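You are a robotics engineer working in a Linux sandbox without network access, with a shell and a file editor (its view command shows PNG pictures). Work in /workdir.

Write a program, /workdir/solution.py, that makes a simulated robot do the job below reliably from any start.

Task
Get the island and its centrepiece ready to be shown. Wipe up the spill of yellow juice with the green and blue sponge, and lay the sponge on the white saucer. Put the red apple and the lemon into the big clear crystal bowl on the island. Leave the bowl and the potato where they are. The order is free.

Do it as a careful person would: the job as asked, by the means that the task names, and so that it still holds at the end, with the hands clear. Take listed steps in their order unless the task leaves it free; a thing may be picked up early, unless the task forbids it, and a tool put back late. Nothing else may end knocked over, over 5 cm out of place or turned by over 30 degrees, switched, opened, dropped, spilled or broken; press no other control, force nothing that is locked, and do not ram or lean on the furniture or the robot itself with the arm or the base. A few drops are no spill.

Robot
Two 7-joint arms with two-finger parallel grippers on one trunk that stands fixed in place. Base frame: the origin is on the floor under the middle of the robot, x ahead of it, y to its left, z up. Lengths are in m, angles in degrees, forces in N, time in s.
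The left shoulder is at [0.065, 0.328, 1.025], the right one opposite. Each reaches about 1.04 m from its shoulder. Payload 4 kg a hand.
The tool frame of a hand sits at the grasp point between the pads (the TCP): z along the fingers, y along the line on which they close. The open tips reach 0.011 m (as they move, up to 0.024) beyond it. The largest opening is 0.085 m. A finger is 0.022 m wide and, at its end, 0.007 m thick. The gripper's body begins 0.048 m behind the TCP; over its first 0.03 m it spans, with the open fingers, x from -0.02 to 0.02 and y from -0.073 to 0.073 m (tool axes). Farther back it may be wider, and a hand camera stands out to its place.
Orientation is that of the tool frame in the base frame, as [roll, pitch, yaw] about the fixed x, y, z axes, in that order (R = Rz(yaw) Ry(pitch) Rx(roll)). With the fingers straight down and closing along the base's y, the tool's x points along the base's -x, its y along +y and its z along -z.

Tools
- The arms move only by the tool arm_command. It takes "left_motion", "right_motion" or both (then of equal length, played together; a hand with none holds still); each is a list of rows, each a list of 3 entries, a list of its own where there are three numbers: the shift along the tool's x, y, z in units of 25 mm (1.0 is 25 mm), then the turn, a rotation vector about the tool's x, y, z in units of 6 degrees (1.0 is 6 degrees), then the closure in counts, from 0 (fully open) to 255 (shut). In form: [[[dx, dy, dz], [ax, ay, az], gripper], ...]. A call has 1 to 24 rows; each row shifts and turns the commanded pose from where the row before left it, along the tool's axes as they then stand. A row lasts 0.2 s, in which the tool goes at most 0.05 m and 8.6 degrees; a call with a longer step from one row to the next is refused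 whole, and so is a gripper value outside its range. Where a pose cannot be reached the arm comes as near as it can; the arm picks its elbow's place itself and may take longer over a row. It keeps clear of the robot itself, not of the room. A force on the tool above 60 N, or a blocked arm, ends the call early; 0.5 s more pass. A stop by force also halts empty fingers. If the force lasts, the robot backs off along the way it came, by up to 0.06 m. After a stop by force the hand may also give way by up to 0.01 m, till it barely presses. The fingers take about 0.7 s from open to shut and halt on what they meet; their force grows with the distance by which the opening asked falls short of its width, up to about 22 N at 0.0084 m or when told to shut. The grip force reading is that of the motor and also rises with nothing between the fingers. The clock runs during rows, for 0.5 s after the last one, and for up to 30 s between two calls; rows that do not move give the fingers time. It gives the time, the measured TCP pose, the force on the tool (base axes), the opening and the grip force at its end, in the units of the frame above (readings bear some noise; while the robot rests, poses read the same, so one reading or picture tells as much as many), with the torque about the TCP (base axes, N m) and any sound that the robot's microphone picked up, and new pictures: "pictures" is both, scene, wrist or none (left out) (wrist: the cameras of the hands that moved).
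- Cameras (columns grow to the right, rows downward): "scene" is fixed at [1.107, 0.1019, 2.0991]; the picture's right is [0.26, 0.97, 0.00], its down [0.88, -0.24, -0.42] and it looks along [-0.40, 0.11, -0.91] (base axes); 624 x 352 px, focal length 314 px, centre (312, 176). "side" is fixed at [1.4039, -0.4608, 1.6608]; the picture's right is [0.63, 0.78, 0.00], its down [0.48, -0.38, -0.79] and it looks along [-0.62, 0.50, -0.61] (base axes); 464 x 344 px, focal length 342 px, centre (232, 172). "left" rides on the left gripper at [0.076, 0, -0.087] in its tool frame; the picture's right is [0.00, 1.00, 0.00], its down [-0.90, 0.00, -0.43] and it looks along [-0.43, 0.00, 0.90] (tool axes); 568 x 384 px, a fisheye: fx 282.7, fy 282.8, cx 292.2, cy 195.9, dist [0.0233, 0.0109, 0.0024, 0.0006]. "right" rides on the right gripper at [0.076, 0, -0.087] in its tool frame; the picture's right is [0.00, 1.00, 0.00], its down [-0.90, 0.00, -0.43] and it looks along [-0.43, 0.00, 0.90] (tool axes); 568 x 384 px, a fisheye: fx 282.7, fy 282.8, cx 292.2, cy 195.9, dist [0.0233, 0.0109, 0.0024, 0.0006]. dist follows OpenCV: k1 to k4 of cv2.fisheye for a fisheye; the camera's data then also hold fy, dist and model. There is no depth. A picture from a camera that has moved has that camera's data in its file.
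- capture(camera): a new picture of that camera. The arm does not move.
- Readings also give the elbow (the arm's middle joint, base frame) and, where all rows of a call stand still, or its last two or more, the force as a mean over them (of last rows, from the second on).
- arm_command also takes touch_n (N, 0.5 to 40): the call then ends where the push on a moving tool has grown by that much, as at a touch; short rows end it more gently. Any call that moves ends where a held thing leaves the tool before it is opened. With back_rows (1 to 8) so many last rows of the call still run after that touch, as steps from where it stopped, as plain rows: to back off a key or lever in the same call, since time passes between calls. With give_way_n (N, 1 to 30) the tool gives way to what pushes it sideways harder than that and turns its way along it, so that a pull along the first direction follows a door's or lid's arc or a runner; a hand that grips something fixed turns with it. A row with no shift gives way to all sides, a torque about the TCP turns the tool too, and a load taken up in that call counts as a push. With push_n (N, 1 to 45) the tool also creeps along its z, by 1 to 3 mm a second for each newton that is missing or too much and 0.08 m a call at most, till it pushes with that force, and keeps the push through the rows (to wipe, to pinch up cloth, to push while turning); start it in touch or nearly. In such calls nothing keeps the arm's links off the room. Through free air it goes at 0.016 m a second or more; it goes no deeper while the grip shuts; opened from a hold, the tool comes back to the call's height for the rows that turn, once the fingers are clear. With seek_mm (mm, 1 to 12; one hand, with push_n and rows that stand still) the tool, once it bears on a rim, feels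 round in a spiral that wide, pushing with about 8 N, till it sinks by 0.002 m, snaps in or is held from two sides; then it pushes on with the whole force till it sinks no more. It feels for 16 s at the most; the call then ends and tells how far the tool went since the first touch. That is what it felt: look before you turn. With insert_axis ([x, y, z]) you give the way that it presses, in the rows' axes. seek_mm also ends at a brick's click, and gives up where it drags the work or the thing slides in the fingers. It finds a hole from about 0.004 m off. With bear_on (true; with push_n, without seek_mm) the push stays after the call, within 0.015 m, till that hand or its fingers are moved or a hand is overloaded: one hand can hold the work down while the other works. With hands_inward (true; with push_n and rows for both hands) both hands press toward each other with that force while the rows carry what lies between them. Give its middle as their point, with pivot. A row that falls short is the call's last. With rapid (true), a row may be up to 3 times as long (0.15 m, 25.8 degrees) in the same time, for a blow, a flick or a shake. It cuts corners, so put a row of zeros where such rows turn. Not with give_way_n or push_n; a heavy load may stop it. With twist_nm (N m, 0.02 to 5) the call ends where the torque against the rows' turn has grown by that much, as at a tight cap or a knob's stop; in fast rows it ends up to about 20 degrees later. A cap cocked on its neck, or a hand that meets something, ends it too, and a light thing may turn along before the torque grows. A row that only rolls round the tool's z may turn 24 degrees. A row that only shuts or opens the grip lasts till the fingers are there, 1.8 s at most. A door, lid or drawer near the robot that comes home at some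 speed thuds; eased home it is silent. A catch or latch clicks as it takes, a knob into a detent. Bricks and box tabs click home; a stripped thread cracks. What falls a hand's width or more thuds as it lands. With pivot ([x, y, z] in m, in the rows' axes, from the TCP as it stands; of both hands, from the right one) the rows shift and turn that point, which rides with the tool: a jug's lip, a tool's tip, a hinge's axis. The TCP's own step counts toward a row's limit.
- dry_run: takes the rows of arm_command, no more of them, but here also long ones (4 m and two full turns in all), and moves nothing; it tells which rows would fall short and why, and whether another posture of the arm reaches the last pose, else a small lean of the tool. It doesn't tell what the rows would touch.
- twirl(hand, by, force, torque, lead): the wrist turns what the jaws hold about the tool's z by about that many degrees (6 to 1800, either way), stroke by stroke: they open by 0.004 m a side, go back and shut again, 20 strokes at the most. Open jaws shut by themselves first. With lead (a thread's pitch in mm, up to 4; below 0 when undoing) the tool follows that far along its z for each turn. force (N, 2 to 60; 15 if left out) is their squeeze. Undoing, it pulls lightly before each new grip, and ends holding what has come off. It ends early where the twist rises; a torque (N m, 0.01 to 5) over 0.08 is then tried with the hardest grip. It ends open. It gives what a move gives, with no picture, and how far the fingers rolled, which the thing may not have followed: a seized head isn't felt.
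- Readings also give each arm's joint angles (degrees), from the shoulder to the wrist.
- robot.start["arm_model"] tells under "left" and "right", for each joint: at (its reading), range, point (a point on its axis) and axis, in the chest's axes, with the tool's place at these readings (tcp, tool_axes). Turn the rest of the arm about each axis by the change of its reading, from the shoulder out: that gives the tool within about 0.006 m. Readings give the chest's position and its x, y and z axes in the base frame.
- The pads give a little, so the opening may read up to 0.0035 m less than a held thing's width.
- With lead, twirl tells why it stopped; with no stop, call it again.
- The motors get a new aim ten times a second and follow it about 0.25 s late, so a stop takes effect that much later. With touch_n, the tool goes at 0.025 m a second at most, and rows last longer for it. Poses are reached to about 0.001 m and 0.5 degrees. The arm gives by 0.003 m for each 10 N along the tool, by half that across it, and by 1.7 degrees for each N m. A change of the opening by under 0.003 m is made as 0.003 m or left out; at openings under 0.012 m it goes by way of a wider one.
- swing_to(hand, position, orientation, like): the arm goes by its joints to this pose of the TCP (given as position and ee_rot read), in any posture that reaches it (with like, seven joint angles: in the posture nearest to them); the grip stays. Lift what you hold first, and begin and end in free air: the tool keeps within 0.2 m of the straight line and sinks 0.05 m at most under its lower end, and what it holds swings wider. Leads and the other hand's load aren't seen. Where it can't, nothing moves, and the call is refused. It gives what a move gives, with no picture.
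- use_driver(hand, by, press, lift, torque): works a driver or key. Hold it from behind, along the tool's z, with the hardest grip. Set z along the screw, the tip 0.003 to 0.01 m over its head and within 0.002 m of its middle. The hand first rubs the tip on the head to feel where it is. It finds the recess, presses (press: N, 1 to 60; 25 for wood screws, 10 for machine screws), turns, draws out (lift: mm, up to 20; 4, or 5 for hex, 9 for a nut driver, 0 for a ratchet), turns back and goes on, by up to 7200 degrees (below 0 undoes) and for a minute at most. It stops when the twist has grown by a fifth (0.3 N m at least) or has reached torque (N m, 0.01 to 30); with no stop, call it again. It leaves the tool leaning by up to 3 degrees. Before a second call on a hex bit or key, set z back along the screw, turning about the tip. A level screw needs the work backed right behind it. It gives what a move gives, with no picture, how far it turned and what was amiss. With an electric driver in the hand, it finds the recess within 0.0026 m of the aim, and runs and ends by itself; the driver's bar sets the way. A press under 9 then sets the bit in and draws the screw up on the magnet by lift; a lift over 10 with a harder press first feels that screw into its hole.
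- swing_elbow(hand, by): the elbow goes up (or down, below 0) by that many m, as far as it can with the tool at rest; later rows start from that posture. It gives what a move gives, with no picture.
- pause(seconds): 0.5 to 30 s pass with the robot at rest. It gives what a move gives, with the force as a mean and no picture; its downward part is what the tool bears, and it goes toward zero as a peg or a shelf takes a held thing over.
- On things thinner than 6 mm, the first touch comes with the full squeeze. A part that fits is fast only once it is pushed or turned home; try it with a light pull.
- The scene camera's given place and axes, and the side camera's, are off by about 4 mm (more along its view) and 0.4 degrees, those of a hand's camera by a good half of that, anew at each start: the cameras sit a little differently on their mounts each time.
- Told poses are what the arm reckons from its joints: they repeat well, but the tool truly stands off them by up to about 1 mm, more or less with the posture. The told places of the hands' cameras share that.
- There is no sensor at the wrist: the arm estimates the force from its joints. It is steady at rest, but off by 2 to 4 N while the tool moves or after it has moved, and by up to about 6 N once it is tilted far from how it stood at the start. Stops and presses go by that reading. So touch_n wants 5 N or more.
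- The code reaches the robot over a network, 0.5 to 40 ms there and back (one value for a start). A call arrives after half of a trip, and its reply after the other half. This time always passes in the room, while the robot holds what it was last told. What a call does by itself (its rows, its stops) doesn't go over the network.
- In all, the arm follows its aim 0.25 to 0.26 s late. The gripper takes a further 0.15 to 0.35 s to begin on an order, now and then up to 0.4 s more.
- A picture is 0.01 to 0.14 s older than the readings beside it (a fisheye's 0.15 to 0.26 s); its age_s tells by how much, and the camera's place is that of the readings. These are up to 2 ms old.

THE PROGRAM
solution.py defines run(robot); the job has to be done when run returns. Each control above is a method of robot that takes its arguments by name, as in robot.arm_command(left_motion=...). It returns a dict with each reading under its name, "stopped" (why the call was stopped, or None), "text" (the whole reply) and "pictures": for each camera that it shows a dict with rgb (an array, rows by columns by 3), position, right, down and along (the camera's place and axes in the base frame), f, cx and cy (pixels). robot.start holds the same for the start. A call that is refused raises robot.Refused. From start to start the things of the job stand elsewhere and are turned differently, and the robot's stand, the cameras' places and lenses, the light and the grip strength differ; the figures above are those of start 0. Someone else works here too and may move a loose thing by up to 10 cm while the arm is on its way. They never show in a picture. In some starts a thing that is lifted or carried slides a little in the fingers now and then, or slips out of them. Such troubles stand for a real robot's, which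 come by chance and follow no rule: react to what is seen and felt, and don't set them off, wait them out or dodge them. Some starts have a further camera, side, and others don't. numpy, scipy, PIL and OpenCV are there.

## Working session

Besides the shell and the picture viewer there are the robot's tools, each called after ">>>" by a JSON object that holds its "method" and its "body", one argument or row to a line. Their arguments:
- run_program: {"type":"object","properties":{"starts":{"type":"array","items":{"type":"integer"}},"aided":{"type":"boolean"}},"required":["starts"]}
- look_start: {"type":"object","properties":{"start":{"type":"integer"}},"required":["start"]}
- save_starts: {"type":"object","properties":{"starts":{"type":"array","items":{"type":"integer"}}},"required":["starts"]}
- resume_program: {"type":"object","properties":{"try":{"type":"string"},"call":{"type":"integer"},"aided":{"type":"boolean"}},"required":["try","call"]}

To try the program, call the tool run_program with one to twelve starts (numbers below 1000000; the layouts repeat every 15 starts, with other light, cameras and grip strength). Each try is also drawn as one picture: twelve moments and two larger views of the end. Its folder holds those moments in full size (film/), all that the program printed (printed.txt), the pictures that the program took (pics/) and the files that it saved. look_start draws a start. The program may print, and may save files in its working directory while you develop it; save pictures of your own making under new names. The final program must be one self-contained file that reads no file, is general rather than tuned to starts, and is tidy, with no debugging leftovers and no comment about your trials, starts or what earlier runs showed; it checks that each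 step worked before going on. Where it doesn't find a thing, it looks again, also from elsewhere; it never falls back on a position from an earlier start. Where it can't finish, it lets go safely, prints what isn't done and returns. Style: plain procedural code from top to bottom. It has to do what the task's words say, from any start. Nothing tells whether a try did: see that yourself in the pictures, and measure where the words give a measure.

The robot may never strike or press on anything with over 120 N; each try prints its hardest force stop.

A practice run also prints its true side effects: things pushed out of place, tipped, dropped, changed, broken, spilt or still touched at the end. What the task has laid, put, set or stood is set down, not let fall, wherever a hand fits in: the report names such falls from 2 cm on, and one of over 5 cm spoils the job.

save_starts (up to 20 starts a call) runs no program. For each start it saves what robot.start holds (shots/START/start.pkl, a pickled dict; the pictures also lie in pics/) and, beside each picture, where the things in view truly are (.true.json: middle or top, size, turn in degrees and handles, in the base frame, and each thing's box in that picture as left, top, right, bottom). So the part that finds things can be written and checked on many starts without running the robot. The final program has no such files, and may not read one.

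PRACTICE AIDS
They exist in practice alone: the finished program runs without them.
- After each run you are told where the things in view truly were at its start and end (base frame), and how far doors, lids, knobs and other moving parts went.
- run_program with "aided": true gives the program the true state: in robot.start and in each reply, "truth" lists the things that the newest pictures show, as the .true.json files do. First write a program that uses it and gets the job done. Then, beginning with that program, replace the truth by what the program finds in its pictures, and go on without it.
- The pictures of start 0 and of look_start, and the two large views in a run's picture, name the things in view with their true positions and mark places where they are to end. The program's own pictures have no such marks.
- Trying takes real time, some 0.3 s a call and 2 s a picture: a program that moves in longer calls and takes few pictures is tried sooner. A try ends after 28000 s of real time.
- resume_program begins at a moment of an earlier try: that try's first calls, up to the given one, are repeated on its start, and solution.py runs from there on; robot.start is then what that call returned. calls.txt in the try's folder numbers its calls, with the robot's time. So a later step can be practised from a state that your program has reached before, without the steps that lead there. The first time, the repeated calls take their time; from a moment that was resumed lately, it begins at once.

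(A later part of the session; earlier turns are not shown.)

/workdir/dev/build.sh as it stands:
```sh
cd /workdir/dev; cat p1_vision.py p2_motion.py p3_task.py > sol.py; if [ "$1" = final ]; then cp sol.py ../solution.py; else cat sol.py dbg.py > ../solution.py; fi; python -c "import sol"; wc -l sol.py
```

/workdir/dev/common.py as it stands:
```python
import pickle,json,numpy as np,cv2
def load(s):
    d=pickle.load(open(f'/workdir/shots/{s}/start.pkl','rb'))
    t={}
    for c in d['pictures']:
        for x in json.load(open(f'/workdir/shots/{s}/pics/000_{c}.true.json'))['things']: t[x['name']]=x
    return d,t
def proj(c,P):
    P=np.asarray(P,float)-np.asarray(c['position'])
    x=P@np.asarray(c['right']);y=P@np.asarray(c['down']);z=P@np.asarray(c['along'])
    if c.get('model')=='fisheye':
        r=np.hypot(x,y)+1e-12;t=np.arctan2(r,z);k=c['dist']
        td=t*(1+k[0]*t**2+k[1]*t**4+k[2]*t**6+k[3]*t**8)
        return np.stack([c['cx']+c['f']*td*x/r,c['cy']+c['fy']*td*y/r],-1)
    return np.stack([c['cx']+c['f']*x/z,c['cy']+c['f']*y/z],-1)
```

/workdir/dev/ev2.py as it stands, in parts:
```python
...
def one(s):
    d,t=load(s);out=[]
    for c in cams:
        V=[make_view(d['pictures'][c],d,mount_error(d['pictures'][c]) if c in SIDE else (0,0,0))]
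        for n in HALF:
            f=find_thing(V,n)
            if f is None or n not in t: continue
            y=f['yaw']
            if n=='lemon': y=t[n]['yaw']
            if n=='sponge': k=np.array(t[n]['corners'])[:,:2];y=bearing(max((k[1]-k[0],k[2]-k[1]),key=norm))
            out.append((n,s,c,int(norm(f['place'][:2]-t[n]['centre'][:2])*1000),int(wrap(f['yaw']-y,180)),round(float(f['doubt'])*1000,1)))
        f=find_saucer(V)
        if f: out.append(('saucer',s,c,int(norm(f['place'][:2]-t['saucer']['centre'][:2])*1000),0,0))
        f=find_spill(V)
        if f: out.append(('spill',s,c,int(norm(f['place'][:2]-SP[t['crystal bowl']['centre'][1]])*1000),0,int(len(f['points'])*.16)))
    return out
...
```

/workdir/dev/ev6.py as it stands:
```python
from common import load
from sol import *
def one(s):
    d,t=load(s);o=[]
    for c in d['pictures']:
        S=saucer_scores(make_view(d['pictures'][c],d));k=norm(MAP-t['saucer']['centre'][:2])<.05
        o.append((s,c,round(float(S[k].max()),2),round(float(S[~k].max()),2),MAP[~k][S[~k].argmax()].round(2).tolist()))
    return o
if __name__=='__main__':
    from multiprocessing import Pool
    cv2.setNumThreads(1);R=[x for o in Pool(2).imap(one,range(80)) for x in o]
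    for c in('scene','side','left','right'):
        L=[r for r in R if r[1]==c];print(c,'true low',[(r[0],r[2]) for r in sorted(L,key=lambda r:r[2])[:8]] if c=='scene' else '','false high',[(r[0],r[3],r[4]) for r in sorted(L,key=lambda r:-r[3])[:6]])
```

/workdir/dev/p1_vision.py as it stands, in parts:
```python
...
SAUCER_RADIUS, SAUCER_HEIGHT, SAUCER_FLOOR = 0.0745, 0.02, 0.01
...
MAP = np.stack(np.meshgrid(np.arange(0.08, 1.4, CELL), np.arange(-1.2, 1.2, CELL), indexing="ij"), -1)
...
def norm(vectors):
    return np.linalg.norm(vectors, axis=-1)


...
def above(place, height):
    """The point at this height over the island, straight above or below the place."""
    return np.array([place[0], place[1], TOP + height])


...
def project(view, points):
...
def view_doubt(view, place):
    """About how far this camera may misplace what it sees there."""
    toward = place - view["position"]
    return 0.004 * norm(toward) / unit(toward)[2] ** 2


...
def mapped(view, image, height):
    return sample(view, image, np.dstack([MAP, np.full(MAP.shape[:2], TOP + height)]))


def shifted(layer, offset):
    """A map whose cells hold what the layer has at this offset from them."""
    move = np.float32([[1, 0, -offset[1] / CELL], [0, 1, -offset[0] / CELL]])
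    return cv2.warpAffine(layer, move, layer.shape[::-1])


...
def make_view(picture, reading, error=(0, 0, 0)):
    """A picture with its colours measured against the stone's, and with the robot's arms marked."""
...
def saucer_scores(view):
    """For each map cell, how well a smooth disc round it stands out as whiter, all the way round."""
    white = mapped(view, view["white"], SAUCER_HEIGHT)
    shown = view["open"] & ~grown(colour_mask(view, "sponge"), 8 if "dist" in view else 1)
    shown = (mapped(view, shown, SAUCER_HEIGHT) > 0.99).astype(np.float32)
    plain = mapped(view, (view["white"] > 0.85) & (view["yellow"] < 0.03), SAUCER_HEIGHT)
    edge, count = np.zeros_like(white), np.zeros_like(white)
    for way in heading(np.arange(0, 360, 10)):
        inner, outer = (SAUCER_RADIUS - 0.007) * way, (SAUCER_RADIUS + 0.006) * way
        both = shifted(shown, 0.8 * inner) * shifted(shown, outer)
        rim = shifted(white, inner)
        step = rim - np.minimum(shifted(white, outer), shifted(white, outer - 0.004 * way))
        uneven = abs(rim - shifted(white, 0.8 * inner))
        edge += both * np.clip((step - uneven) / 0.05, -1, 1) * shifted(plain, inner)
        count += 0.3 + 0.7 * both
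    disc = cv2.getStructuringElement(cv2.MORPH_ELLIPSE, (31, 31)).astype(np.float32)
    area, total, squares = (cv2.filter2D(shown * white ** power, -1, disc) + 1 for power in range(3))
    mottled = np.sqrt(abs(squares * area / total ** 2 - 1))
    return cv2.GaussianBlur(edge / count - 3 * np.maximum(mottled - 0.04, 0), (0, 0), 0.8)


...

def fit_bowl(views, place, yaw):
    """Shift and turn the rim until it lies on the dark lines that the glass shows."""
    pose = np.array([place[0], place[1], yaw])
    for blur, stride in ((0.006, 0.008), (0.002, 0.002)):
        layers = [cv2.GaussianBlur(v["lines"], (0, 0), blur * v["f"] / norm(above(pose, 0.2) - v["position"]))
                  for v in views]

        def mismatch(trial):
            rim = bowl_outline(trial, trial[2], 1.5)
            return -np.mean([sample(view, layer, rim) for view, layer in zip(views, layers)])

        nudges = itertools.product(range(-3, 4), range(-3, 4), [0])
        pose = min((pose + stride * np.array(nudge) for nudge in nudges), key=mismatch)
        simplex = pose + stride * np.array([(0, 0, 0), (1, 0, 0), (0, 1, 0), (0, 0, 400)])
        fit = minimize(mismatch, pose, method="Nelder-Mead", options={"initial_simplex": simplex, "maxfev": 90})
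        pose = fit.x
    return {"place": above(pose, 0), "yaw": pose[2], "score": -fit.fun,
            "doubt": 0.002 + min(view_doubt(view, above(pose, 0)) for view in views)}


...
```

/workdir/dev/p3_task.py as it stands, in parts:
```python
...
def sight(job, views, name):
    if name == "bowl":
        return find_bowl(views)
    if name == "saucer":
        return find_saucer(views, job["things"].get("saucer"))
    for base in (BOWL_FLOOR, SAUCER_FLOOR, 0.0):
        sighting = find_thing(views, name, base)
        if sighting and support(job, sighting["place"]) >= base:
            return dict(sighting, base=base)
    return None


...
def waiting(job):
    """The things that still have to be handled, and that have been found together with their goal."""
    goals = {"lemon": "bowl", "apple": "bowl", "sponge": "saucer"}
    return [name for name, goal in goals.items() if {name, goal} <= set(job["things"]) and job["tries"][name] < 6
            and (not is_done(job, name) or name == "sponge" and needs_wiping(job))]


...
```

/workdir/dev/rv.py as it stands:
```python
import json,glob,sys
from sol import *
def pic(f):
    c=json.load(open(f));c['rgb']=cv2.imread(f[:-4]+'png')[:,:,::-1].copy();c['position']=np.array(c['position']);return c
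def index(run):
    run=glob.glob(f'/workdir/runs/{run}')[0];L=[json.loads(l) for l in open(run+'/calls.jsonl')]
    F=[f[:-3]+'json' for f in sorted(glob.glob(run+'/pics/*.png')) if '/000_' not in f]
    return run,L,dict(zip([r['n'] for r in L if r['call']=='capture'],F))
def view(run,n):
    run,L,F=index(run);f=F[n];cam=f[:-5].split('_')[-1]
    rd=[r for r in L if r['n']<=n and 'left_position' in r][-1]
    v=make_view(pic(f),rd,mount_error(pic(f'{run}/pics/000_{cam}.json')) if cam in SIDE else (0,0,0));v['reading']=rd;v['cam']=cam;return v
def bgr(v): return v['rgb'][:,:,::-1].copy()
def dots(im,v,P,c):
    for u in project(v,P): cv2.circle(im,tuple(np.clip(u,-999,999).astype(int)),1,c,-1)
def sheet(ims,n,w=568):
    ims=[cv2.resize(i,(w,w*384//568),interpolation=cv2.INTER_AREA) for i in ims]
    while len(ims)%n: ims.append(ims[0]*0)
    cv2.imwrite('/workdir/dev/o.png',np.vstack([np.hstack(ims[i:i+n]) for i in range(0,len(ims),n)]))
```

```bash
cd /workdir/dev; python - <<'E'
s=open('p1_vision.py').read()
a=s.index('    disc = cv2.getStructuringElement(cv2.MORPH_ELLIPSE, (31, 31))');b=s.index('def fit_bowl')
s=s[:a]+'''    return cv2.GaussianBlur(edge / count, (0, 0), 0.8)


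def find_saucer(views, known):
    """The best sighting of the saucer, or None.

    Where it was last seen, less of its rim will do. The bowl's foot, which looks alike, is ruled out.
    """
    odds = sum(bonus * (norm(MAP - known[name]["place"][:2]) < radius)
               for name, radius, bonus in (("saucer", 0.035, 0.28), ("bowl", 0.12, -1)) if name in known)
    best, sighting = 0.65, None
    for view in views:
        scores = saucer_scores(view) + odds
        if scores.max() > best:
            best, place = scores.max(), above(MAP.reshape(-1, 2)[scores.argmax()], SAUCER_FLOOR)
            sighting = {"place": place, "doubt": 0.002 + view_doubt(view, place)}
    return sighting


'''+s[b:]
s=s.replace('edge += both * np.clip((step - uneven) / 0.05, -1, 1) * shifted(plain, inner)','edge += both * np.where(shifted(plain, inner) > 0.5, np.clip((step - uneven) / 0.05, -1, 1), -0.5)')
open('p1_vision.py','w').write(s)
s=open('p3_task.py').read()
s=s.replace('job["things"].get("saucer"))','job["things"])')
open('p3_task.py','w').write(s)
E
sed -i 's/find_saucer(V)/find_saucer(V,{})/' ev.py ev2.py; sh build.sh; python ev6.py; python - <<'E'
from rv import *
for n in (3,4,56,63,65,67,71,74,218,219):
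    S=saucer_scores(view('008_start3',n));k=norm(MAP-(.325,-.739))<.05;print(n,S[k].max().round(2),S[~k].max().round(2),end=' | ')
E
```

```text
982 sol.py
scene true low [(31, 0.72), (3, 0.78), (30, 0.84), (7, 0.85), (46, 0.86), (78, 0.86), (32, 0.87), (21, 0.88)] false high [(68, 0.59, [0.52, -0.98]), (13, 0.58, [1.08, -0.32]), (58, 0.58, [1.08, -0.31]), (5, 0.55, [1.07, -0.33]), (8, 0.54, [0.52, -1.0]), (9, 0.54, [1.09, -0.34])]
side true low  false high [(62, 0.52, [0.09, 0.16]), (29, 0.51, [0.1, -0.14]), (54, 0.51, [1.38, -0.13]), (24, 0.5, [1.08, -0.32]), (53, 0.49, [0.54, -1.07]), (74, 0.49, [0.09, -0.15])]
left true low  false high [(35, 0.43, [1.12, -0.64]), (7, 0.41, [0.54, -0.14]), (15, 0.41, [1.1, -0.63]), (29, 0.41, [0.73, 0.8]), (33, 0.41, [0.73, 0.8]), (0, 0.4, [1.14, -0.66])]
right true low  false high [(63, 0.49, [0.62, 0.26]), (48, 0.44, [0.61, 0.25]), (29, 0.43, [0.47, -0.51]), (44, 0.41, [0.48, -0.51]), (64, 0.41, [0.62, 0.26]), (49, 0.4, [0.48, -0.51])]
3 0.79 0.52 | 4 0.94 0.29 | 56 0.58 0.26 | 63 0.58 0.21 | 65 0.83 0.33 | 67 0.53 0.3 | 71 0.55 0.37 | 74 0.66 0.31 | 218 0.48 0.51 | 219 0.07 0.3 | 
```

```bash
cd /workdir/dev; python - <<'E'
s=open('p1_vision.py').read()
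s=s.replace('edge += both * np.where(shifted(plain, inner) > 0.5, np.clip((step - uneven) / 0.05, -1, 1), -0.5)','edge += both * shifted(plain, inner) * np.clip((step - 0.5 * uneven - 0.02) / 0.03, -1, 1)')
open('p1_vision.py','w').write(s)
E
sh build.sh; python ev6.py; python - <<'E'
from rv import *
for n in (3,4,56,63,65,67,71,74,218,219):
    S=saucer_scores(view('008_start3',n));k=norm(MAP-(.325,-.739))<.05;print(n,S[k].max().round(2),S[~k].max().round(2),end=' | ')
from common import load
ims=[]
for s,p in((68,(.52,-.98)),(13,(1.08,-.32)),(31,None),(3,None)):
    d,t=load(s);v=make_view(d['pictures']['scene'],d);u=project(v,above(p or t['saucer']['centre'],.02))
    ims.append(cv2.resize(cv2.getRectSubPix(bgr(v),(100,68),tuple(map(float,u))),(568,384)))
sheet(ims,4,300)
E
```

```text
982 sol.py
scene true low [(3, 0.66), (31, 0.71), (30, 0.78), (78, 0.8), (7, 0.82), (63, 0.84), (32, 0.87), (46, 0.87)] false high [(3, 0.64, [0.95, -0.38]), (25, 0.6, [0.52, -1.01]), (55, 0.58, [0.96, -0.38]), (68, 0.58, [0.52, -0.98]), (18, 0.57, [1.18, -1.01]), (22, 0.57, [1.0, 0.16])]
side true low  false high [(11, 0.58, [0.59, -0.52]), (71, 0.52, [0.57, -0.51]), (73, 0.52, [1.12, -0.38]), (77, 0.51, [1.39, -0.14]), (54, 0.5, [1.38, -0.13]), (6, 0.49, [0.44, -0.43])]
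left true low  false high [(19, 0.44, [0.73, 0.82]), (60, 0.44, [0.25, 0.65]), (74, 0.44, [0.73, 0.82]), (29, 0.43, [0.73, 0.81]), (33, 0.43, [0.73, 0.81]), (38, 0.43, [0.74, 0.82])]
right true low  false high [(63, 0.54, [0.62, 0.25]), (64, 0.51, [0.62, 0.26]), (48, 0.5, [0.62, 0.26]), (49, 0.49, [0.48, -0.51]), (74, 0.49, [0.48, -0.51]), (44, 0.48, [0.48, -0.51])]
3 0.68 0.63 | 4 0.98 0.32 | 56 0.59 0.28 | 63 0.58 0.26 | 65 0.84 0.36 | 67 0.54 0.27 | 71 0.62 0.39 | 74 0.69 0.29 | 218 0.53 0.42 | 219 0.14 0.33 | 
```

View /workdir/dev/o.png

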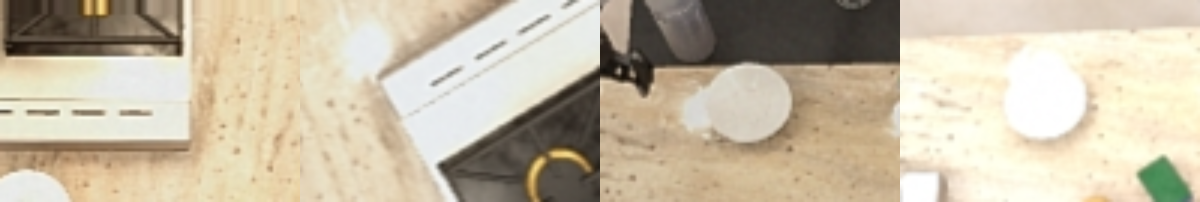

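```bash
cd /workdir/dev; python - <<'E'
s=open('p1_vision.py').read()
s=s.replace('np.clip((step - 0.5 * uneven - 0.02) / 0.03, -1, 1)','np.clip((step - uneven) / 0.05, -1, 1)')
s=s.replace('''    return cv2.GaussianBlur(edge / count, (0, 0), 0.8)
''','''    marks = cv2.blur(shown * mapped(view, view["lines"], SAUCER_HEIGHT), (23, 23))
    return cv2.GaussianBlur(edge / count - np.minimum(5 * marks, 0.2), (0, 0), 0.8)
''').replace('best, sighting = 0.65, None','best, sighting = 0.6, None').replace('0.035, 0.28)','0.035, 0.25)')
open('p1_vision.py','w').write(s)
E
sh build.sh; python ev6.py; python - <<'E'
from rv import *
for n in (3,4,56,63,65,67,71,74,218,219):
    S=saucer_scores(view('008_start3',n));k=norm(MAP-(.325,-.739))<.05;print(n,S[k].max().round(2),S[~k].max().round(2),end=' | ')
E
```

```text
983 sol.py
scene true low [(31, 0.7), (3, 0.78), (51, 0.82), (46, 0.83), (30, 0.84), (7, 0.85), (32, 0.86), (78, 0.86)] false high [(0, 0.48, [0.2, 0.26]), (22, 0.43, [0.86, -0.27]), (70, 0.43, [1.29, -0.42]), (44, 0.42, [0.17, -0.56]), (61, 0.42, [0.58, -0.44]), (26, 0.41, [0.58, -0.44])]
side true low  false high [(62, 0.53, [0.09, 0.16]), (29, 0.51, [0.1, -0.14]), (54, 0.51, [1.38, -0.13]), (53, 0.5, [0.54, -1.07]), (73, 0.5, [1.13, -0.37]), (74, 0.5, [0.09, -0.15])]
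left true low  false high [(35, 0.42, [1.12, -0.64]), (7, 0.41, [0.54, -0.14]), (15, 0.41, [1.1, -0.63]), (29, 0.41, [0.73, 0.8]), (33, 0.41, [0.73, 0.8]), (5, 0.4, [1.1, -0.63])]
right true low  false high [(63, 0.49, [0.62, 0.26]), (48, 0.44, [0.61, 0.25]), (29, 0.42, [0.47, -0.51]), (44, 0.41, [0.48, -0.51]), (64, 0.41, [0.62, 0.26]), (49, 0.4, [0.48, -0.51])]
3 0.79 0.38 | 4 0.93 0.21 | 56 0.58 0.26 | 63 0.57 0.23 | 65 0.82 0.36 | 67 0.54 0.3 | 71 0.56 0.33 | 74 0.66 0.31 | 218 0.48 0.38 | 219 0.1 0.22 | 
```

>>> {"method": "run_program", "body": {
  "starts": [0,1,2,4,5,6],
  "aided": true
}}

```text
start 0: the program ran to its end; ended at 195 s after 77 calls; force stops 0; side effects: none; picture: runs/009_start0/film.png
truly, at the start (base frame, m): sponge middle [0.649, 0.157, 0.941]; saucer middle [1.003, -0.112, 0.935], turned 72.0 degrees; apple middle [0.573, 0.298, 0.958], turned -90.0 degrees; crystal bowl middle [0.933, 0.41, 1.07], turned -146.0 degrees; lemon middle [0.354, 0.265, 0.953], turned 66.0 degrees
truly, at the end (base frame, m): sponge middle [1.004, -0.112, 0.952]; saucer middle [1.003, -0.112, 0.935], turned 72.0 degrees; apple middle [0.897, 0.425, 1.001], turned -76.0 degrees; crystal bowl middle [0.933, 0.41, 1.07], turned -146.0 degrees; lemon middle [0.968, 0.429, 0.99], turned 28.0 degrees
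0.112, 0.935], 'app': [0.897, 0.425, 1.001], 'cry': [0.933, 0.41, 1.07], 'lem': [0.968, 0.429, 0.99], 'pot': [0.988, 0.083, 0.951]}
    sight ['saucer'] -> None (0.5s)
  #69 arm_c r n23 g123 T t178.1 [1.0, -0.112, 0.966] [13.0, 0.0, 65.0] F [1.5, -0.7, 2.7] w 0.0468 5.8 q [19, 67, 18, 42, -55, 10, 39] 
  #70 arm_c r n2 g42  t179.4 [1.0, -0.112, 0.964] [13.0, 0.0, 65.0] F [3.9, -0.4, -0.3] w 0.0708 0.0 q [18, 67, 18, 42, -55, 10, 40] 
  #71 arm_c r n11 g42  t182.2 [0.926, -0.13, 1.085] [13.0, -0.0, 65.0] F [2.7, 0.6, -1.0] w 0.0708 0.0 q [20, 47, 15, 61, -51, 11, 42] 
  #72 capture right {'spo': [1.004, -0.112, 0.952], 'sau': [1.003, -0.112, 0.935], 'app': [0.897, 0.425, 1.001], 'cry': [0.933, 0.41, 1.07], 'lem': [0.968, 0.429, 0.99], 'pot': [0.988, 0.083, 0.951]}
    sight ['saucer'] -> {'place': [1.0, -0.112, 0.935], 'doubt': 0.0034} (0.5s)
    sight ['sponge'] -> {'place': [1.0034, -0.1105, 0.951], 'yaw': 12.2282, 'doubt': 0.0039, 'base': 0.01} (0.0s)
set_down [] -> True (0.6s)
lay_on_saucer [] -> True (1.8s)
handle ['sponge'] -> True (3.0s)
  #73 arm_c r n24 g42  t188.0 [0.42, -0.741, 1.129] [-49.0, 0.0, 22.0] F [2.0, -0.3, -1.8] w 0.0708 0.1 q [-10, 22, 59, 78, -26, 70, 20] 
  #74 arm_c r n11 g42  t190.7 [0.125, -0.704, 1.151] [-80.0, -0.0, 0.0] F [0.7, 0.5, -0.1] w 0.0708 0.0 q [-27, 15, 72, 79, -14, 96, 17] 
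  #75 swing r n0 g  t194.6 [0.126, -0.704, 1.15] [-80.0, -0.0, 0.0] F [0.7, 1.1, -0.7] w 0.0708 0.0 q [-77, 9, 3, 78, 0, 93, 0] 
  #76 capture scene {'spo': [1.004, -0.112, 0.952], 'sau': [1.003, -0.112, 0.935], 'app': [0.897, 0.425, 1.001], 'cry': [0.933, 0.41, 1.07], 'lem': [0.968, 0.429, 0.99]}
  #77 capture side {'spo': [1.004, -0.112, 0.952], 'sau': [1.003, -0.112, 0.935], 'app': [0.897, 0.425, 1.001], 'cry': [0.933, 0.41, 1.07], 'lem': [0.968, 0.429, 0.99]}
    sight ['bowl'] -> {'place': [0.9351, 0.416, 0.925], 'yaw': 33.9144, 'score': 0.3731, 'doubt': 0.0074} (3.1s)
    sight ['saucer'] -> {'place': [1.008, -0.108, 0.935], 'doubt': 0.0069} (0.9s)
    sight ['lemon'] -> {'place': [0.9753, 0.4381, 0.9885], 'yaw': 37.8615, 'doubt': 0.0065, 'base': 0.035} (0.0s)
    sight ['apple'] -> {'place': [0.9003, 0.4345, 0.9925], 'yaw': 129.6072, 'doubt': 0.0066, 'base': 0.035} (0.0s)
    sight ['sponge'] -> {'place': [1.0099, -0.1076, 0.951], 'yaw': 12.2695, 'doubt': 0.0061, 'base': 0.01} (0.0s)
    sight ['potato'] -> {'place': [0.9951, 0.0903, 0.951], 'yaw': 54.1919, 'doubt': 0.0081, 'base': 0.0} (0.1s)
survey [] -> None (4.3s)
The island is ready.

start 1: the program ran to its end; ended at 194 s after 82 calls; force stops 0; side effects: none; picture: runs/009_start1/film.png
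truly, at the start (base frame, m): sponge middle [0.289, 0.139, 0.941]; saucer middle [0.303, -0.172, 0.935], turned -16.0 degrees; apple middle [0.424, 0.46, 0.958], turned 157.0 degrees; crystal bowl middle [1.0, 0.18, 1.07], turned 169.0 degrees; lemon middle [0.524, 0.399, 0.953], turned -93.0 degrees; potato middle [0.578, -0.09, 0.951], turned -180.0 degrees
truly, at the end (base frame, m): sponge middle [0.299, -0.173, 0.952]; saucer middle [0.303, -0.172, 0.935], turned -16.0 degrees; apple middle [0.996, 0.159, 0.996], turned 107.0 degrees; crystal bowl middle [1.0, 0.18, 1.07], turned 169.0 degrees; lemon middle [1.044, 0.2, 0.99], turned 131.0 degrees
8, 1.07], 'lem': [1.044, 0.2, 0.99], 'pot': [0.578, -0.09, 0.951]}
    sight ['saucer'] -> {'place': [0.304, -0.172, 0.935], 'doubt': 0.0029} (0.4s)
  #75 arm_c r n19 g123 T t183.2 [0.299, -0.173, 0.97] [33.0, -0.0, -0.0] F [1.4, 1.6, 1.9] w 0.0459 6.2 q [-12, 6, -49, 118, 6, 59, -6] STOP stopped in row 19 (right hand): the force on the tool changed by as much as was asked; the commanded pose now lies on the row's line, as far along as 
  #76 arm_c r n2 g42  t184.7 [0.299, -0.173, 0.97] [33.0, -0.0, -0.0] F [1.5, 1.3, 0.4] w 0.0707 0.0 q [-12, 6, -49, 118, 6, 59, -6] 
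  #77 arm_c r n9 g42  t187.0 [0.299, -0.173, 1.087] [33.0, -0.0, -0.0] F [-1.8, 0.1, -0.1] w 0.0707 0.1 q [-15, -3, -45, 101, -2, 82, 4] 
  #78 capture right {'spo': [0.299, -0.173, 0.952], 'sau': [0.303, -0.172, 0.935], 'app': [0.996, 0.159, 0.996], 'cry': [1.0, 0.18, 1.07], 'lem': [1.044, 0.2, 0.99], 'pot': [0.578, -0.09, 0.951]}
    sight ['saucer'] -> {'place': [0.304, -0.172, 0.935], 'doubt': 0.0031} (0.4s)
    sight ['sponge'] -> {'place': [0.298, -0.1731, 0.951], 'yaw': 33.8024, 'doubt': 0.0032, 'base': 0.01} (0.0s)
set_down [] -> True (0.5s)
lay_on_saucer [] -> True (1.6s)
handle ['sponge'] -> True (2.9s)
  #79 arm_c r n24 g42  t192.7 [0.129, -0.705, 1.148] [-80.0, -0.0, -0.0] F [-0.2, -0.8, -0.5] w 0.0707 0.0 q [-73, 9, 9, 78, -1, 94, 2] 
  #80 arm_c r n1 g42  t193.4 [0.129, -0.705, 1.148] [-80.0, -0.0, -0.0] F [-0.3, -0.8, -0.5] w 0.0707 0.0 q [-73, 9, 9, 78, -1, 94, 2] 
  #81 capture scene {'spo': [0.299, -0.173, 0.952], 'sau': [0.303, -0.172, 0.935], 'app': [0.996, 0.159, 0.996], 'cry': [1.0, 0.18, 1.07], 'lem': [1.044, 0.2, 0.99]}
  #82 capture side {'spo': [0.299, -0.173, 0.952], 'sau': [0.303, -0.172, 0.935], 'app': [0.996, 0.159, 0.996], 'cry': [1.0, 0.18, 1.07], 'lem': [1.044, 0.2, 0.99]}
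    sight ['bowl'] -> {'place': [0.9891, 0.1719, 0.925], 'yaw': 169.3132, 'score': 0.3885, 'doubt': 0.0074} (2.5s)
    sight ['saucer'] -> {'place': [0.284, -0.192, 0.935], 'doubt': 0.0105} (0.8s)
    sight ['lemon'] -> {'place': [1.0302, 0.1929, 0.9885], 'yaw': 126.6046, 'doubt': 0.0065, 'base': 0.035} (0.0s)
    sight ['apple'] -> {'place': [0.9861, 0.1495, 0.9925], 'yaw': 33.2881, 'doubt': 0.0068, 'base': 0.035} (0.0s)
    sight ['sponge'] -> {'place': [0.2779, -0.1982, 0.951], 'yaw': 34.9384, 'doubt': 0.0115, 'base': 0.01} (0.0s)
    sight ['potato'] -> {'place': [0.5625, -0.1057, 0.951], 'yaw': 181.6118, 'doubt': 0.0089, 'base': 0.0} (0.1s)
survey [] -> None (3.5s)
The island is ready.

start 2: the program ran to its end; ended at 178 s after 74 calls; force stops 0; side effects: none; picture: runs/009_start2/film.png
truly, at the start (base frame, m): sponge middle [0.3, 0.223, 0.941]; saucer middle [0.399, -0.068, 0.935], turned -78.0 degrees; apple middle [0.456, 0.511, 0.958], turned 158.0 degrees; crystal bowl middle [1.0, 0.18, 1.07], turned 169.0 degrees; lemon middle [0.351, 0.401, 0.953], turned -113.0 degrees; potato middle [0.567, -0.09, 0.951], turned -180.0 degrees
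truly, at the end (base frame, m): sponge middle [0.398, -0.066, 0.952]; saucer middle [0.399, -0.068, 0.935], turned -78.0 degrees; apple middle [0.973, 0.172, 0.999], turned 17.0 degrees; crystal bowl middle [1.0, 0.18, 1.07], turned 169.0 degrees; lemon middle [1.043, 0.198, 0.99], turned 154.0 degrees
, 0.18, 1.07], 'lem': [1.043, 0.198, 0.99], 'pot': [0.567, -0.09, 0.951]}
    sight ['saucer'] -> {'place': [0.4, -0.068, 0.935], 'doubt': 0.0029} (0.5s)
  #66 arm_c l n19 g123 T t162.4 [0.4, -0.067, 0.967] [-50.0, 0.0, 0.0] F [-0.9, 0.6, 2.8] w 0.0456 6.1 q [-101, -45, -116, 76, -40, 83, 32] 
  #67 arm_c l n2 g42  t163.9 [0.4, -0.068, 0.966] [-49.0, -0.0, 0.0] F [-1.4, 1.7, 2.8] w 0.0716 0.0 q [-101, -45, -116, 76, -40, 83, 32] 
  #68 arm_c l n10 g42  t166.4 [0.4, -0.067, 1.087] [-50.0, 0.0, 0.0] F [-1.3, 0.8, 0.4] w 0.0716 0.0 q [-104, -40, -113, 58, -37, 100, 27] 
  #69 capture left {'spo': [0.398, -0.066, 0.952], 'sau': [0.399, -0.068, 0.935], 'app': [0.973, 0.172, 0.999], 'cry': [1.0, 0.18, 1.07], 'lem': [1.043, 0.198, 0.99], 'pot': [0.567, -0.09, 0.951]}
    sight ['saucer'] -> {'place': [0.4, -0.068, 0.935], 'doubt': 0.0031} (0.5s)
    sight ['sponge'] -> {'place': [0.3984, -0.0664, 0.951], 'yaw': 131.6658, 'doubt': 0.0034, 'base': 0.01} (0.0s)
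set_down [] -> True (0.6s)
lay_on_saucer [] -> True (1.7s)
handle ['sponge'] -> True (2.8s)
  #70 arm_c l n24 g42  t172.8 [0.388, 0.594, 1.129] [39.0, 0.0, 0.0] F [-1.6, 0.1, 1.9] w 0.0716 0.0 q [-175, -37, -86, 73, -39, 106, 39] 
  #71 arm_c l n10 g42  t173.5 [0.387, 0.594, 1.129] [39.0, 0.0, 0.0] F [-1.3, 0.9, 1.5] w 0.0716 0.0 q [-176, -38, -85, 73, -40, 106, 39] 
  #72 swing l n0 g  t178.4 [0.126, 0.704, 1.15] [80.0, -0.0, 0.0] F [-2.3, 0.2, -0.8] w 0.0716 0.0 q [-80, 9, 0, 78, 0, 94, 0] 
  #73 capture scene {'spo': [0.398, -0.066, 0.952], 'sau': [0.399, -0.068, 0.935], 'app': [0.973, 0.172, 0.999], 'cry': [1.0, 0.18, 1.07], 'lem': [1.043, 0.198, 0.99]}
  #74 capture side {'spo': [0.398, -0.066, 0.952], 'sau': [0.399, -0.068, 0.935], 'app': [0.973, 0.172, 0.999], 'cry': [1.0, 0.18, 1.07], 'lem': [1.043, 0.198, 0.99]}
    sight ['bowl'] -> {'place': [1.0055, 0.1844, 0.925], 'yaw': 168.6452, 'score': 0.4649, 'doubt': 0.0074} (2.6s)
    sight ['saucer'] -> {'place': [0.408, -0.06, 0.935], 'doubt': 0.0088} (0.7s)
    sight ['lemon'] -> {'place': [1.0496, 0.2026, 0.9885], 'yaw': 143.8518, 'doubt': 0.0063, 'base': 0.035} (0.0s)
    sight ['apple'] -> {'place': [0.9805, 0.1786, 0.9925], 'yaw': 124.2996, 'doubt': 0.0068, 'base': 0.035} (0.0s)
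    sight ['sponge'] -> {'place': [0.4037, -0.0584, 0.951], 'yaw': 132.4917, 'doubt': 0.0092, 'base': 0.01} (0.1s)
    sight ['potato'] -> {'place': [0.5733, -0.0827, 0.951], 'yaw': 178.7915, 'doubt': 0.0075, 'base': 0.0} (0.2s)
survey [] -> None (3.7s)
The island is ready.

start 4: the program ran to its end; ended at 171 s after 73 calls; force stops 0; side effects: none; picture: runs/009_start4/film.png
truly, at the start (base frame, m): sponge middle [0.259, -0.345, 0.941]; saucer middle [0.225, -0.817, 0.935], turned -91.0 degrees; apple middle [0.233, -0.203, 0.958], turned -155.0 degrees; crystal bowl middle [0.95, -0.37, 1.07], turned 169.0 degrees; lemon middle [0.431, -0.171, 0.953], turned 53.0 degrees; potato middle [0.533, -0.64, 0.951], turned -180.0 degrees
truly, at the end (base frame, m): sponge middle [0.222, -0.813, 0.952]; saucer middle [0.225, -0.817, 0.935], turned -91.0 degrees; apple middle [0.927, -0.385, 0.996], turned -90.0 degrees; crystal bowl middle [0.95, -0.37, 1.07], turned 169.0 degrees; lemon middle [0.992, -0.366, 0.991], turned -18.0 degrees
c r n9 g123  t159.6 [0.224, -0.815, 1.037] [-71.0, 0.0, -0.0] F [0.8, -3.2, 0.4] w 0.0446 5.3 q [-58, 30, 24, 71, -12, 82, 9] 
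  #66 capture right {'spo': [0.223, -0.813, 1.014], 'sau': [0.225, -0.817, 0.935], 'app': [0.927, -0.385, 0.996], 'cry': [0.95, -0.37, 1.07], 'lem': [0.992, -0.366, 0.991], 'pot': [0.533, -0.64, 0.951]}
    sight ['saucer'] -> {'place': [0.228, -0.816, 0.935], 'doubt': 0.0029} (0.5s)
  #67 arm_c r n19 g123 T t164.3 [0.224, -0.816, 0.968] [-71.0, 0.0, -0.0] F [1.3, -2.0, 1.5] w 0.0449 6.5 q [-58, 32, 23, 80, -13, 71, 11] 
  #68 arm_c r n2 g42  t165.6 [0.224, -0.815, 0.967] [-71.0, -0.0, -0.0] F [1.1, -1.7, 0.1] w 0.0716 0.0 q [-57, 32, 24, 80, -13, 71, 10] 
  #69 arm_c r n9 g42  t167.9 [0.223, -0.816, 1.087] [-71.0, 0.0, -0.0] F [2.0, -1.8, -0.8] w 0.0716 0.1 q [-59, 29, 24, 62, -12, 91, 9] 
  #70 capture right {'spo': [0.222, -0.813, 0.952], 'sau': [0.225, -0.817, 0.935], 'app': [0.927, -0.385, 0.996], 'cry': [0.95, -0.37, 1.07], 'lem': [0.992, -0.366, 0.991], 'pot': [0.533, -0.64, 0.951]}
    sight ['saucer'] -> {'place': [0.224, -0.816, 0.935], 'doubt': 0.0031} (0.5s)
    sight ['sponge'] -> {'place': [0.2233, -0.8125, 0.951], 'yaw': 107.601, 'doubt': 0.0039, 'base': 0.01} (0.0s)
set_down [] -> True (0.6s)
lay_on_saucer [] -> True (1.7s)
handle ['sponge'] -> True (2.9s)
  #71 arm_c r n9 g42  t170.7 [0.126, -0.706, 1.151] [-80.0, 0.0, -0.0] F [0.4, -2.4, 2.0] w 0.0716 0.1 q [-58, 9, 28, 78, -4, 94, 6] 
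  #72 capture scene {'spo': [0.222, -0.813, 0.952], 'sau': [0.225, -0.817, 0.935], 'app': [0.927, -0.385, 0.996], 'cry': [0.95, -0.37, 1.07], 'lem': [0.992, -0.366, 0.991]}
  #73 capture side {'spo': [0.222, -0.813, 0.952], 'sau': [0.225, -0.817, 0.935], 'app': [0.927, -0.385, 0.996], 'cry': [0.95, -0.37, 1.07], 'lem': [0.992, -0.366, 0.991]}
    sight ['bowl'] -> {'place': [0.9677, -0.3633, 0.925], 'yaw': 169.7427, 'score': 0.3525, 'doubt': 0.0089} (3.1s)
    sight ['saucer'] -> {'place': [0.248, -0.816, 0.935], 'doubt': 0.0126} (0.7s)
    sight ['lemon'] -> {'place': [1.0168, -0.3598, 0.9885], 'yaw': 155.3215, 'doubt': 0.0098, 'base': 0.035} (0.0s)
    sight ['apple'] -> {'place': [0.9499, -0.3801, 0.9925], 'yaw': 132.4741, 'doubt': 0.0092, 'base': 0.035} (0.0s)
    sight ['sponge'] -> {'place': [0.245, -0.8122, 0.951], 'yaw': 108.8629, 'doubt': 0.0114, 'base': 0.01} (0.1s)
    sight ['potato'] -> {'place': [0.553, -0.6322, 0.951], 'yaw': 178.6845, 'doubt': 0.0102, 'base': 0.0} (0.1s)
survey [] -> None (4.1s)
The island is ready.

start 5: the program ran to its end; ended at 191 s after 79 calls; force stops 0; side effects: none; picture: runs/009_start5/film.png
truly, at the start (base frame, m): sponge middle [0.491, -0.107, 0.941]; saucer middle [0.82, -0.346, 0.935], turned 71.0 degrees; apple middle [0.416, 0.033, 0.958], turned -72.0 degrees; crystal bowl middle [0.933, 0.41, 1.07], turned -146.0 degrees; lemon middle [0.478, 0.165, 0.953], turned -32.0 degrees
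truly, at the end (base frame, m): sponge middle [0.819, -0.344, 0.952]; saucer middle [0.82, -0.346, 0.935], turned 71.0 degrees; apple middle [0.897, 0.429, 0.997], turned -14.0 degrees; crystal bowl middle [0.934, 0.411, 1.07], turned -146.0 degrees; lemon middle [0.971, 0.427, 0.991], turned 25.0 degrees
, 29, 18, 80, -5] 
  #71 capture right {'spo': [0.807, -0.344, 1.015], 'sau': [0.82, -0.346, 0.935], 'app': [0.897, 0.429, 0.997], 'cry': [0.934, 0.411, 1.07], 'lem': [0.971, 0.427, 0.991], 'pot': [0.807, -0.098, 0.951]}
    sight ['saucer'] -> {'place': [0.82, -0.344, 0.935], 'doubt': 0.0029} (0.5s)
  #72 arm_c r n20 g123 T t177.9 [0.821, -0.344, 0.971] [-1.0, -0.0, 20.0] F [-0.1, -1.1, 2.5] w 0.0468 5.2 q [-7, 56, -20, 37, 18, 70, -6] 
  #73 arm_c r n2 g42  t179.5 [0.82, -0.344, 0.97] [-1.0, -0.0, 20.0] F [0.0, -1.2, 1.2] w 0.0716 0.0 q [-7, 56, -20, 37, 18, 69, -6] 
  #74 arm_c r n10 g42  t182.0 [0.799, -0.344, 1.089] [-1.0, 0.0, 20.0] F [0.2, 0.0, 0.0] w 0.0716 0.0 q [-4, 54, -19, 18, 17, 89, -3] 
  #75 capture right {'spo': [0.819, -0.344, 0.952], 'sau': [0.82, -0.346, 0.935], 'app': [0.897, 0.429, 0.997], 'cry': [0.934, 0.411, 1.07], 'lem': [0.971, 0.427, 0.991], 'pot': [0.807, -0.098, 0.951]}
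    sight ['saucer'] -> {'place': [0.82, -0.344, 0.935], 'doubt': 0.0031} (0.5s)
    sight ['sponge'] -> {'place': [0.819, -0.343, 0.951], 'yaw': 177.4896, 'doubt': 0.0032, 'base': 0.01} (0.0s)
set_down [] -> True (0.7s)
lay_on_saucer [] -> True (1.8s)
handle ['sponge'] -> True (3.0s)
  #76 arm_c r n24 g42  t188.6 [0.157, -0.712, 1.147] [-76.0, 0.0, 1.0] F [0.6, -1.6, 0.4] w 0.0716 0.1 q [-77, 10, -1, 76, 0, 92, 0] 
  #77 arm_c r n4 g42  t190.7 [0.125, -0.703, 1.15] [-80.0, 0.0, 0.0] F [0.1, -0.6, -0.6] w 0.0716 0.1 q [-80, 9, 1, 78, 0, 93, 1] 
  #78 capture scene {'spo': [0.819, -0.344, 0.952], 'sau': [0.82, -0.346, 0.935], 'app': [0.897, 0.429, 0.997], 'cry': [0.934, 0.411, 1.07], 'lem': [0.971, 0.427, 0.991]}
  #79 capture side {'spo': [0.819, -0.344, 0.952], 'sau': [0.82, -0.346, 0.935], 'app': [0.897, 0.429, 0.997], 'cry': [0.934, 0.411, 1.07], 'lem': [0.971, 0.427, 0.991]}
    sight ['bowl'] -> {'place': [0.9247, 0.4027, 0.925], 'yaw': 33.743, 'score': 0.3928, 'doubt': 0.0081} (2.8s)
    sight ['saucer'] -> {'place': [0.812, -0.352, 0.935], 'doubt': 0.0075} (0.7s)
    sight ['lemon'] -> {'place': [0.965, 0.4194, 0.9885], 'yaw': 35.857, 'doubt': 0.0075, 'base': 0.035} (0.0s)
    sight ['apple'] -> {'place': [0.8896, 0.4214, 0.9925], 'yaw': 173.7979, 'doubt': 0.007, 'base': 0.035} (0.0s)
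    sight ['sponge'] -> {'place': [0.8169, -0.3455, 0.951], 'yaw': 179.6448, 'doubt': 0.0065, 'base': 0.01} (0.0s)
    sight ['potato'] -> {'place': [0.7959, -0.1046, 0.951], 'yaw': 45.1024, 'doubt': 0.0074, 'base': 0.0} (0.1s)
survey [] -> None (3.8s)
The island is ready.

start 6: the program ran to its end; ended at 186 s after 75 calls; force stops 0; side effects: none; picture: runs/009_start6/film.png
truly, at the start (base frame, m): sponge middle [0.533, -0.08, 0.941]; saucer middle [0.366, -0.168, 0.935], turned 11.0 degrees; apple middle [0.566, 0.495, 0.958], turned 170.0 degrees; crystal bowl middle [1.0, 0.18, 1.07], turned 169.0 degrees; lemon middle [0.595, 0.314, 0.953], turned 104.0 degrees; potato middle [0.65, -0.147, 0.951], turned -180.0 degrees
truly, at the end (base frame, m): sponge middle [0.366, -0.169, 0.952]; saucer middle [0.366, -0.168, 0.935], turned 11.0 degrees; apple middle [0.988, 0.142, 0.997], turned -102.0 degrees; crystal bowl middle [1.0, 0.18, 1.07], turned 169.0 degrees; lemon middle [1.04, 0.184, 0.989], turned 124.0 degrees
, 'doubt': 0.003} (0.4s)
  #67 arm_c r n9 g123  t171.2 [0.368, -0.168, 1.037] [28.0, -0.0, -0.0] F [1.2, 1.2, 0.4] w 0.0452 5.1 q [-12, 11, -47, 100, 8, 73, -9] 
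  #68 capture right {'spo': [0.366, -0.169, 1.014], 'sau': [0.366, -0.168, 0.935], 'app': [0.988, 0.142, 0.997], 'cry': [1.0, 0.18, 1.07], 'lem': [1.04, 0.184, 0.989], 'pot': [0.65, -0.147, 0.951]}
    sight ['saucer'] -> {'place': [0.368, -0.168, 0.935], 'doubt': 0.0029} (0.4s)
  #69 arm_c r n19 g123 T t175.9 [0.367, -0.168, 0.968] [28.0, 0.0, -0.0] F [1.7, 1.7, 4.7] w 0.0455 6.4 q [-9, 16, -45, 109, 12, 60, -13] 
  #70 arm_c r n2 g42  t177.8 [0.367, -0.168, 0.967] [28.0, 0.0, -0.0] F [1.7, 2.3, 1.4] w 0.0716 0.1 q [-9, 16, -45, 109, 12, 60, -13] 
  #71 arm_c r n10 g42  t180.3 [0.368, -0.168, 1.088] [28.0, 0.0, -0.0] F [1.3, 1.9, -0.3] w 0.0716 0.1 q [-11, 9, -45, 92, 6, 82, -6] 
  #72 capture right {'spo': [0.366, -0.169, 0.952], 'sau': [0.366, -0.168, 0.935], 'app': [0.988, 0.142, 0.997], 'cry': [1.0, 0.18, 1.07], 'lem': [1.04, 0.184, 0.989], 'pot': [0.65, -0.147, 0.951]}
    sight ['saucer'] -> {'place': [0.368, -0.168, 0.935], 'doubt': 0.0031} (0.5s)
    sight ['sponge'] -> {'place': [0.3664, -0.1686, 0.951], 'yaw': 27.0676, 'doubt': 0.004, 'base': 0.01} (0.0s)
set_down [] -> True (0.6s)
lay_on_saucer [] -> True (1.6s)
handle ['sponge'] -> True (2.9s)
  #73 arm_c r n23 g42  t186.0 [0.123, -0.703, 1.15] [-80.0, 0.0, 0.0] F [2.5, 1.4, 0.2] w 0.0716 0.0 q [-75, 8, 7, 78, -1, 93, 2] 
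  #74 capture scene {'spo': [0.366, -0.169, 0.952], 'sau': [0.366, -0.168, 0.935], 'app': [0.988, 0.142, 0.997], 'cry': [1.0, 0.18, 1.07], 'lem': [1.04, 0.184, 0.989]}
  #75 capture side {'spo': [0.366, -0.169, 0.952], 'sau': [0.366, -0.168, 0.935], 'app': [0.988, 0.142, 0.997], 'cry': [1.0, 0.18, 1.07], 'lem': [1.04, 0.184, 0.989]}
    sight ['bowl'] -> {'place': [1.0001, 0.1744, 0.925], 'yaw': 169.1125, 'score': 0.4799, 'doubt': 0.007} (2.9s)
    sight ['saucer'] -> {'place': [0.364, -0.176, 0.935], 'doubt': 0.0095} (0.9s)
    sight ['lemon'] -> {'place': [1.0391, 0.1798, 0.9885], 'yaw': 134.9103, 'doubt': 0.0064, 'base': 0.035} (0.0s)
    sight ['apple'] -> {'place': [0.9884, 0.1344, 0.9925], 'yaw': 138.0729, 'doubt': 0.0073, 'base': 0.035} (0.0s)
    sight ['sponge'] -> {'place': [0.3593, -0.1644, 0.951], 'yaw': 27.7359, 'doubt': 0.009, 'base': 0.01} (0.1s)
    sight ['potato'] -> {'place': [0.6476, -0.1448, 0.951], 'yaw': 177.216, 'doubt': 0.008, 'base': 0.0} (0.1s)
survey [] -> None (4.2s)
The island is ready.
```

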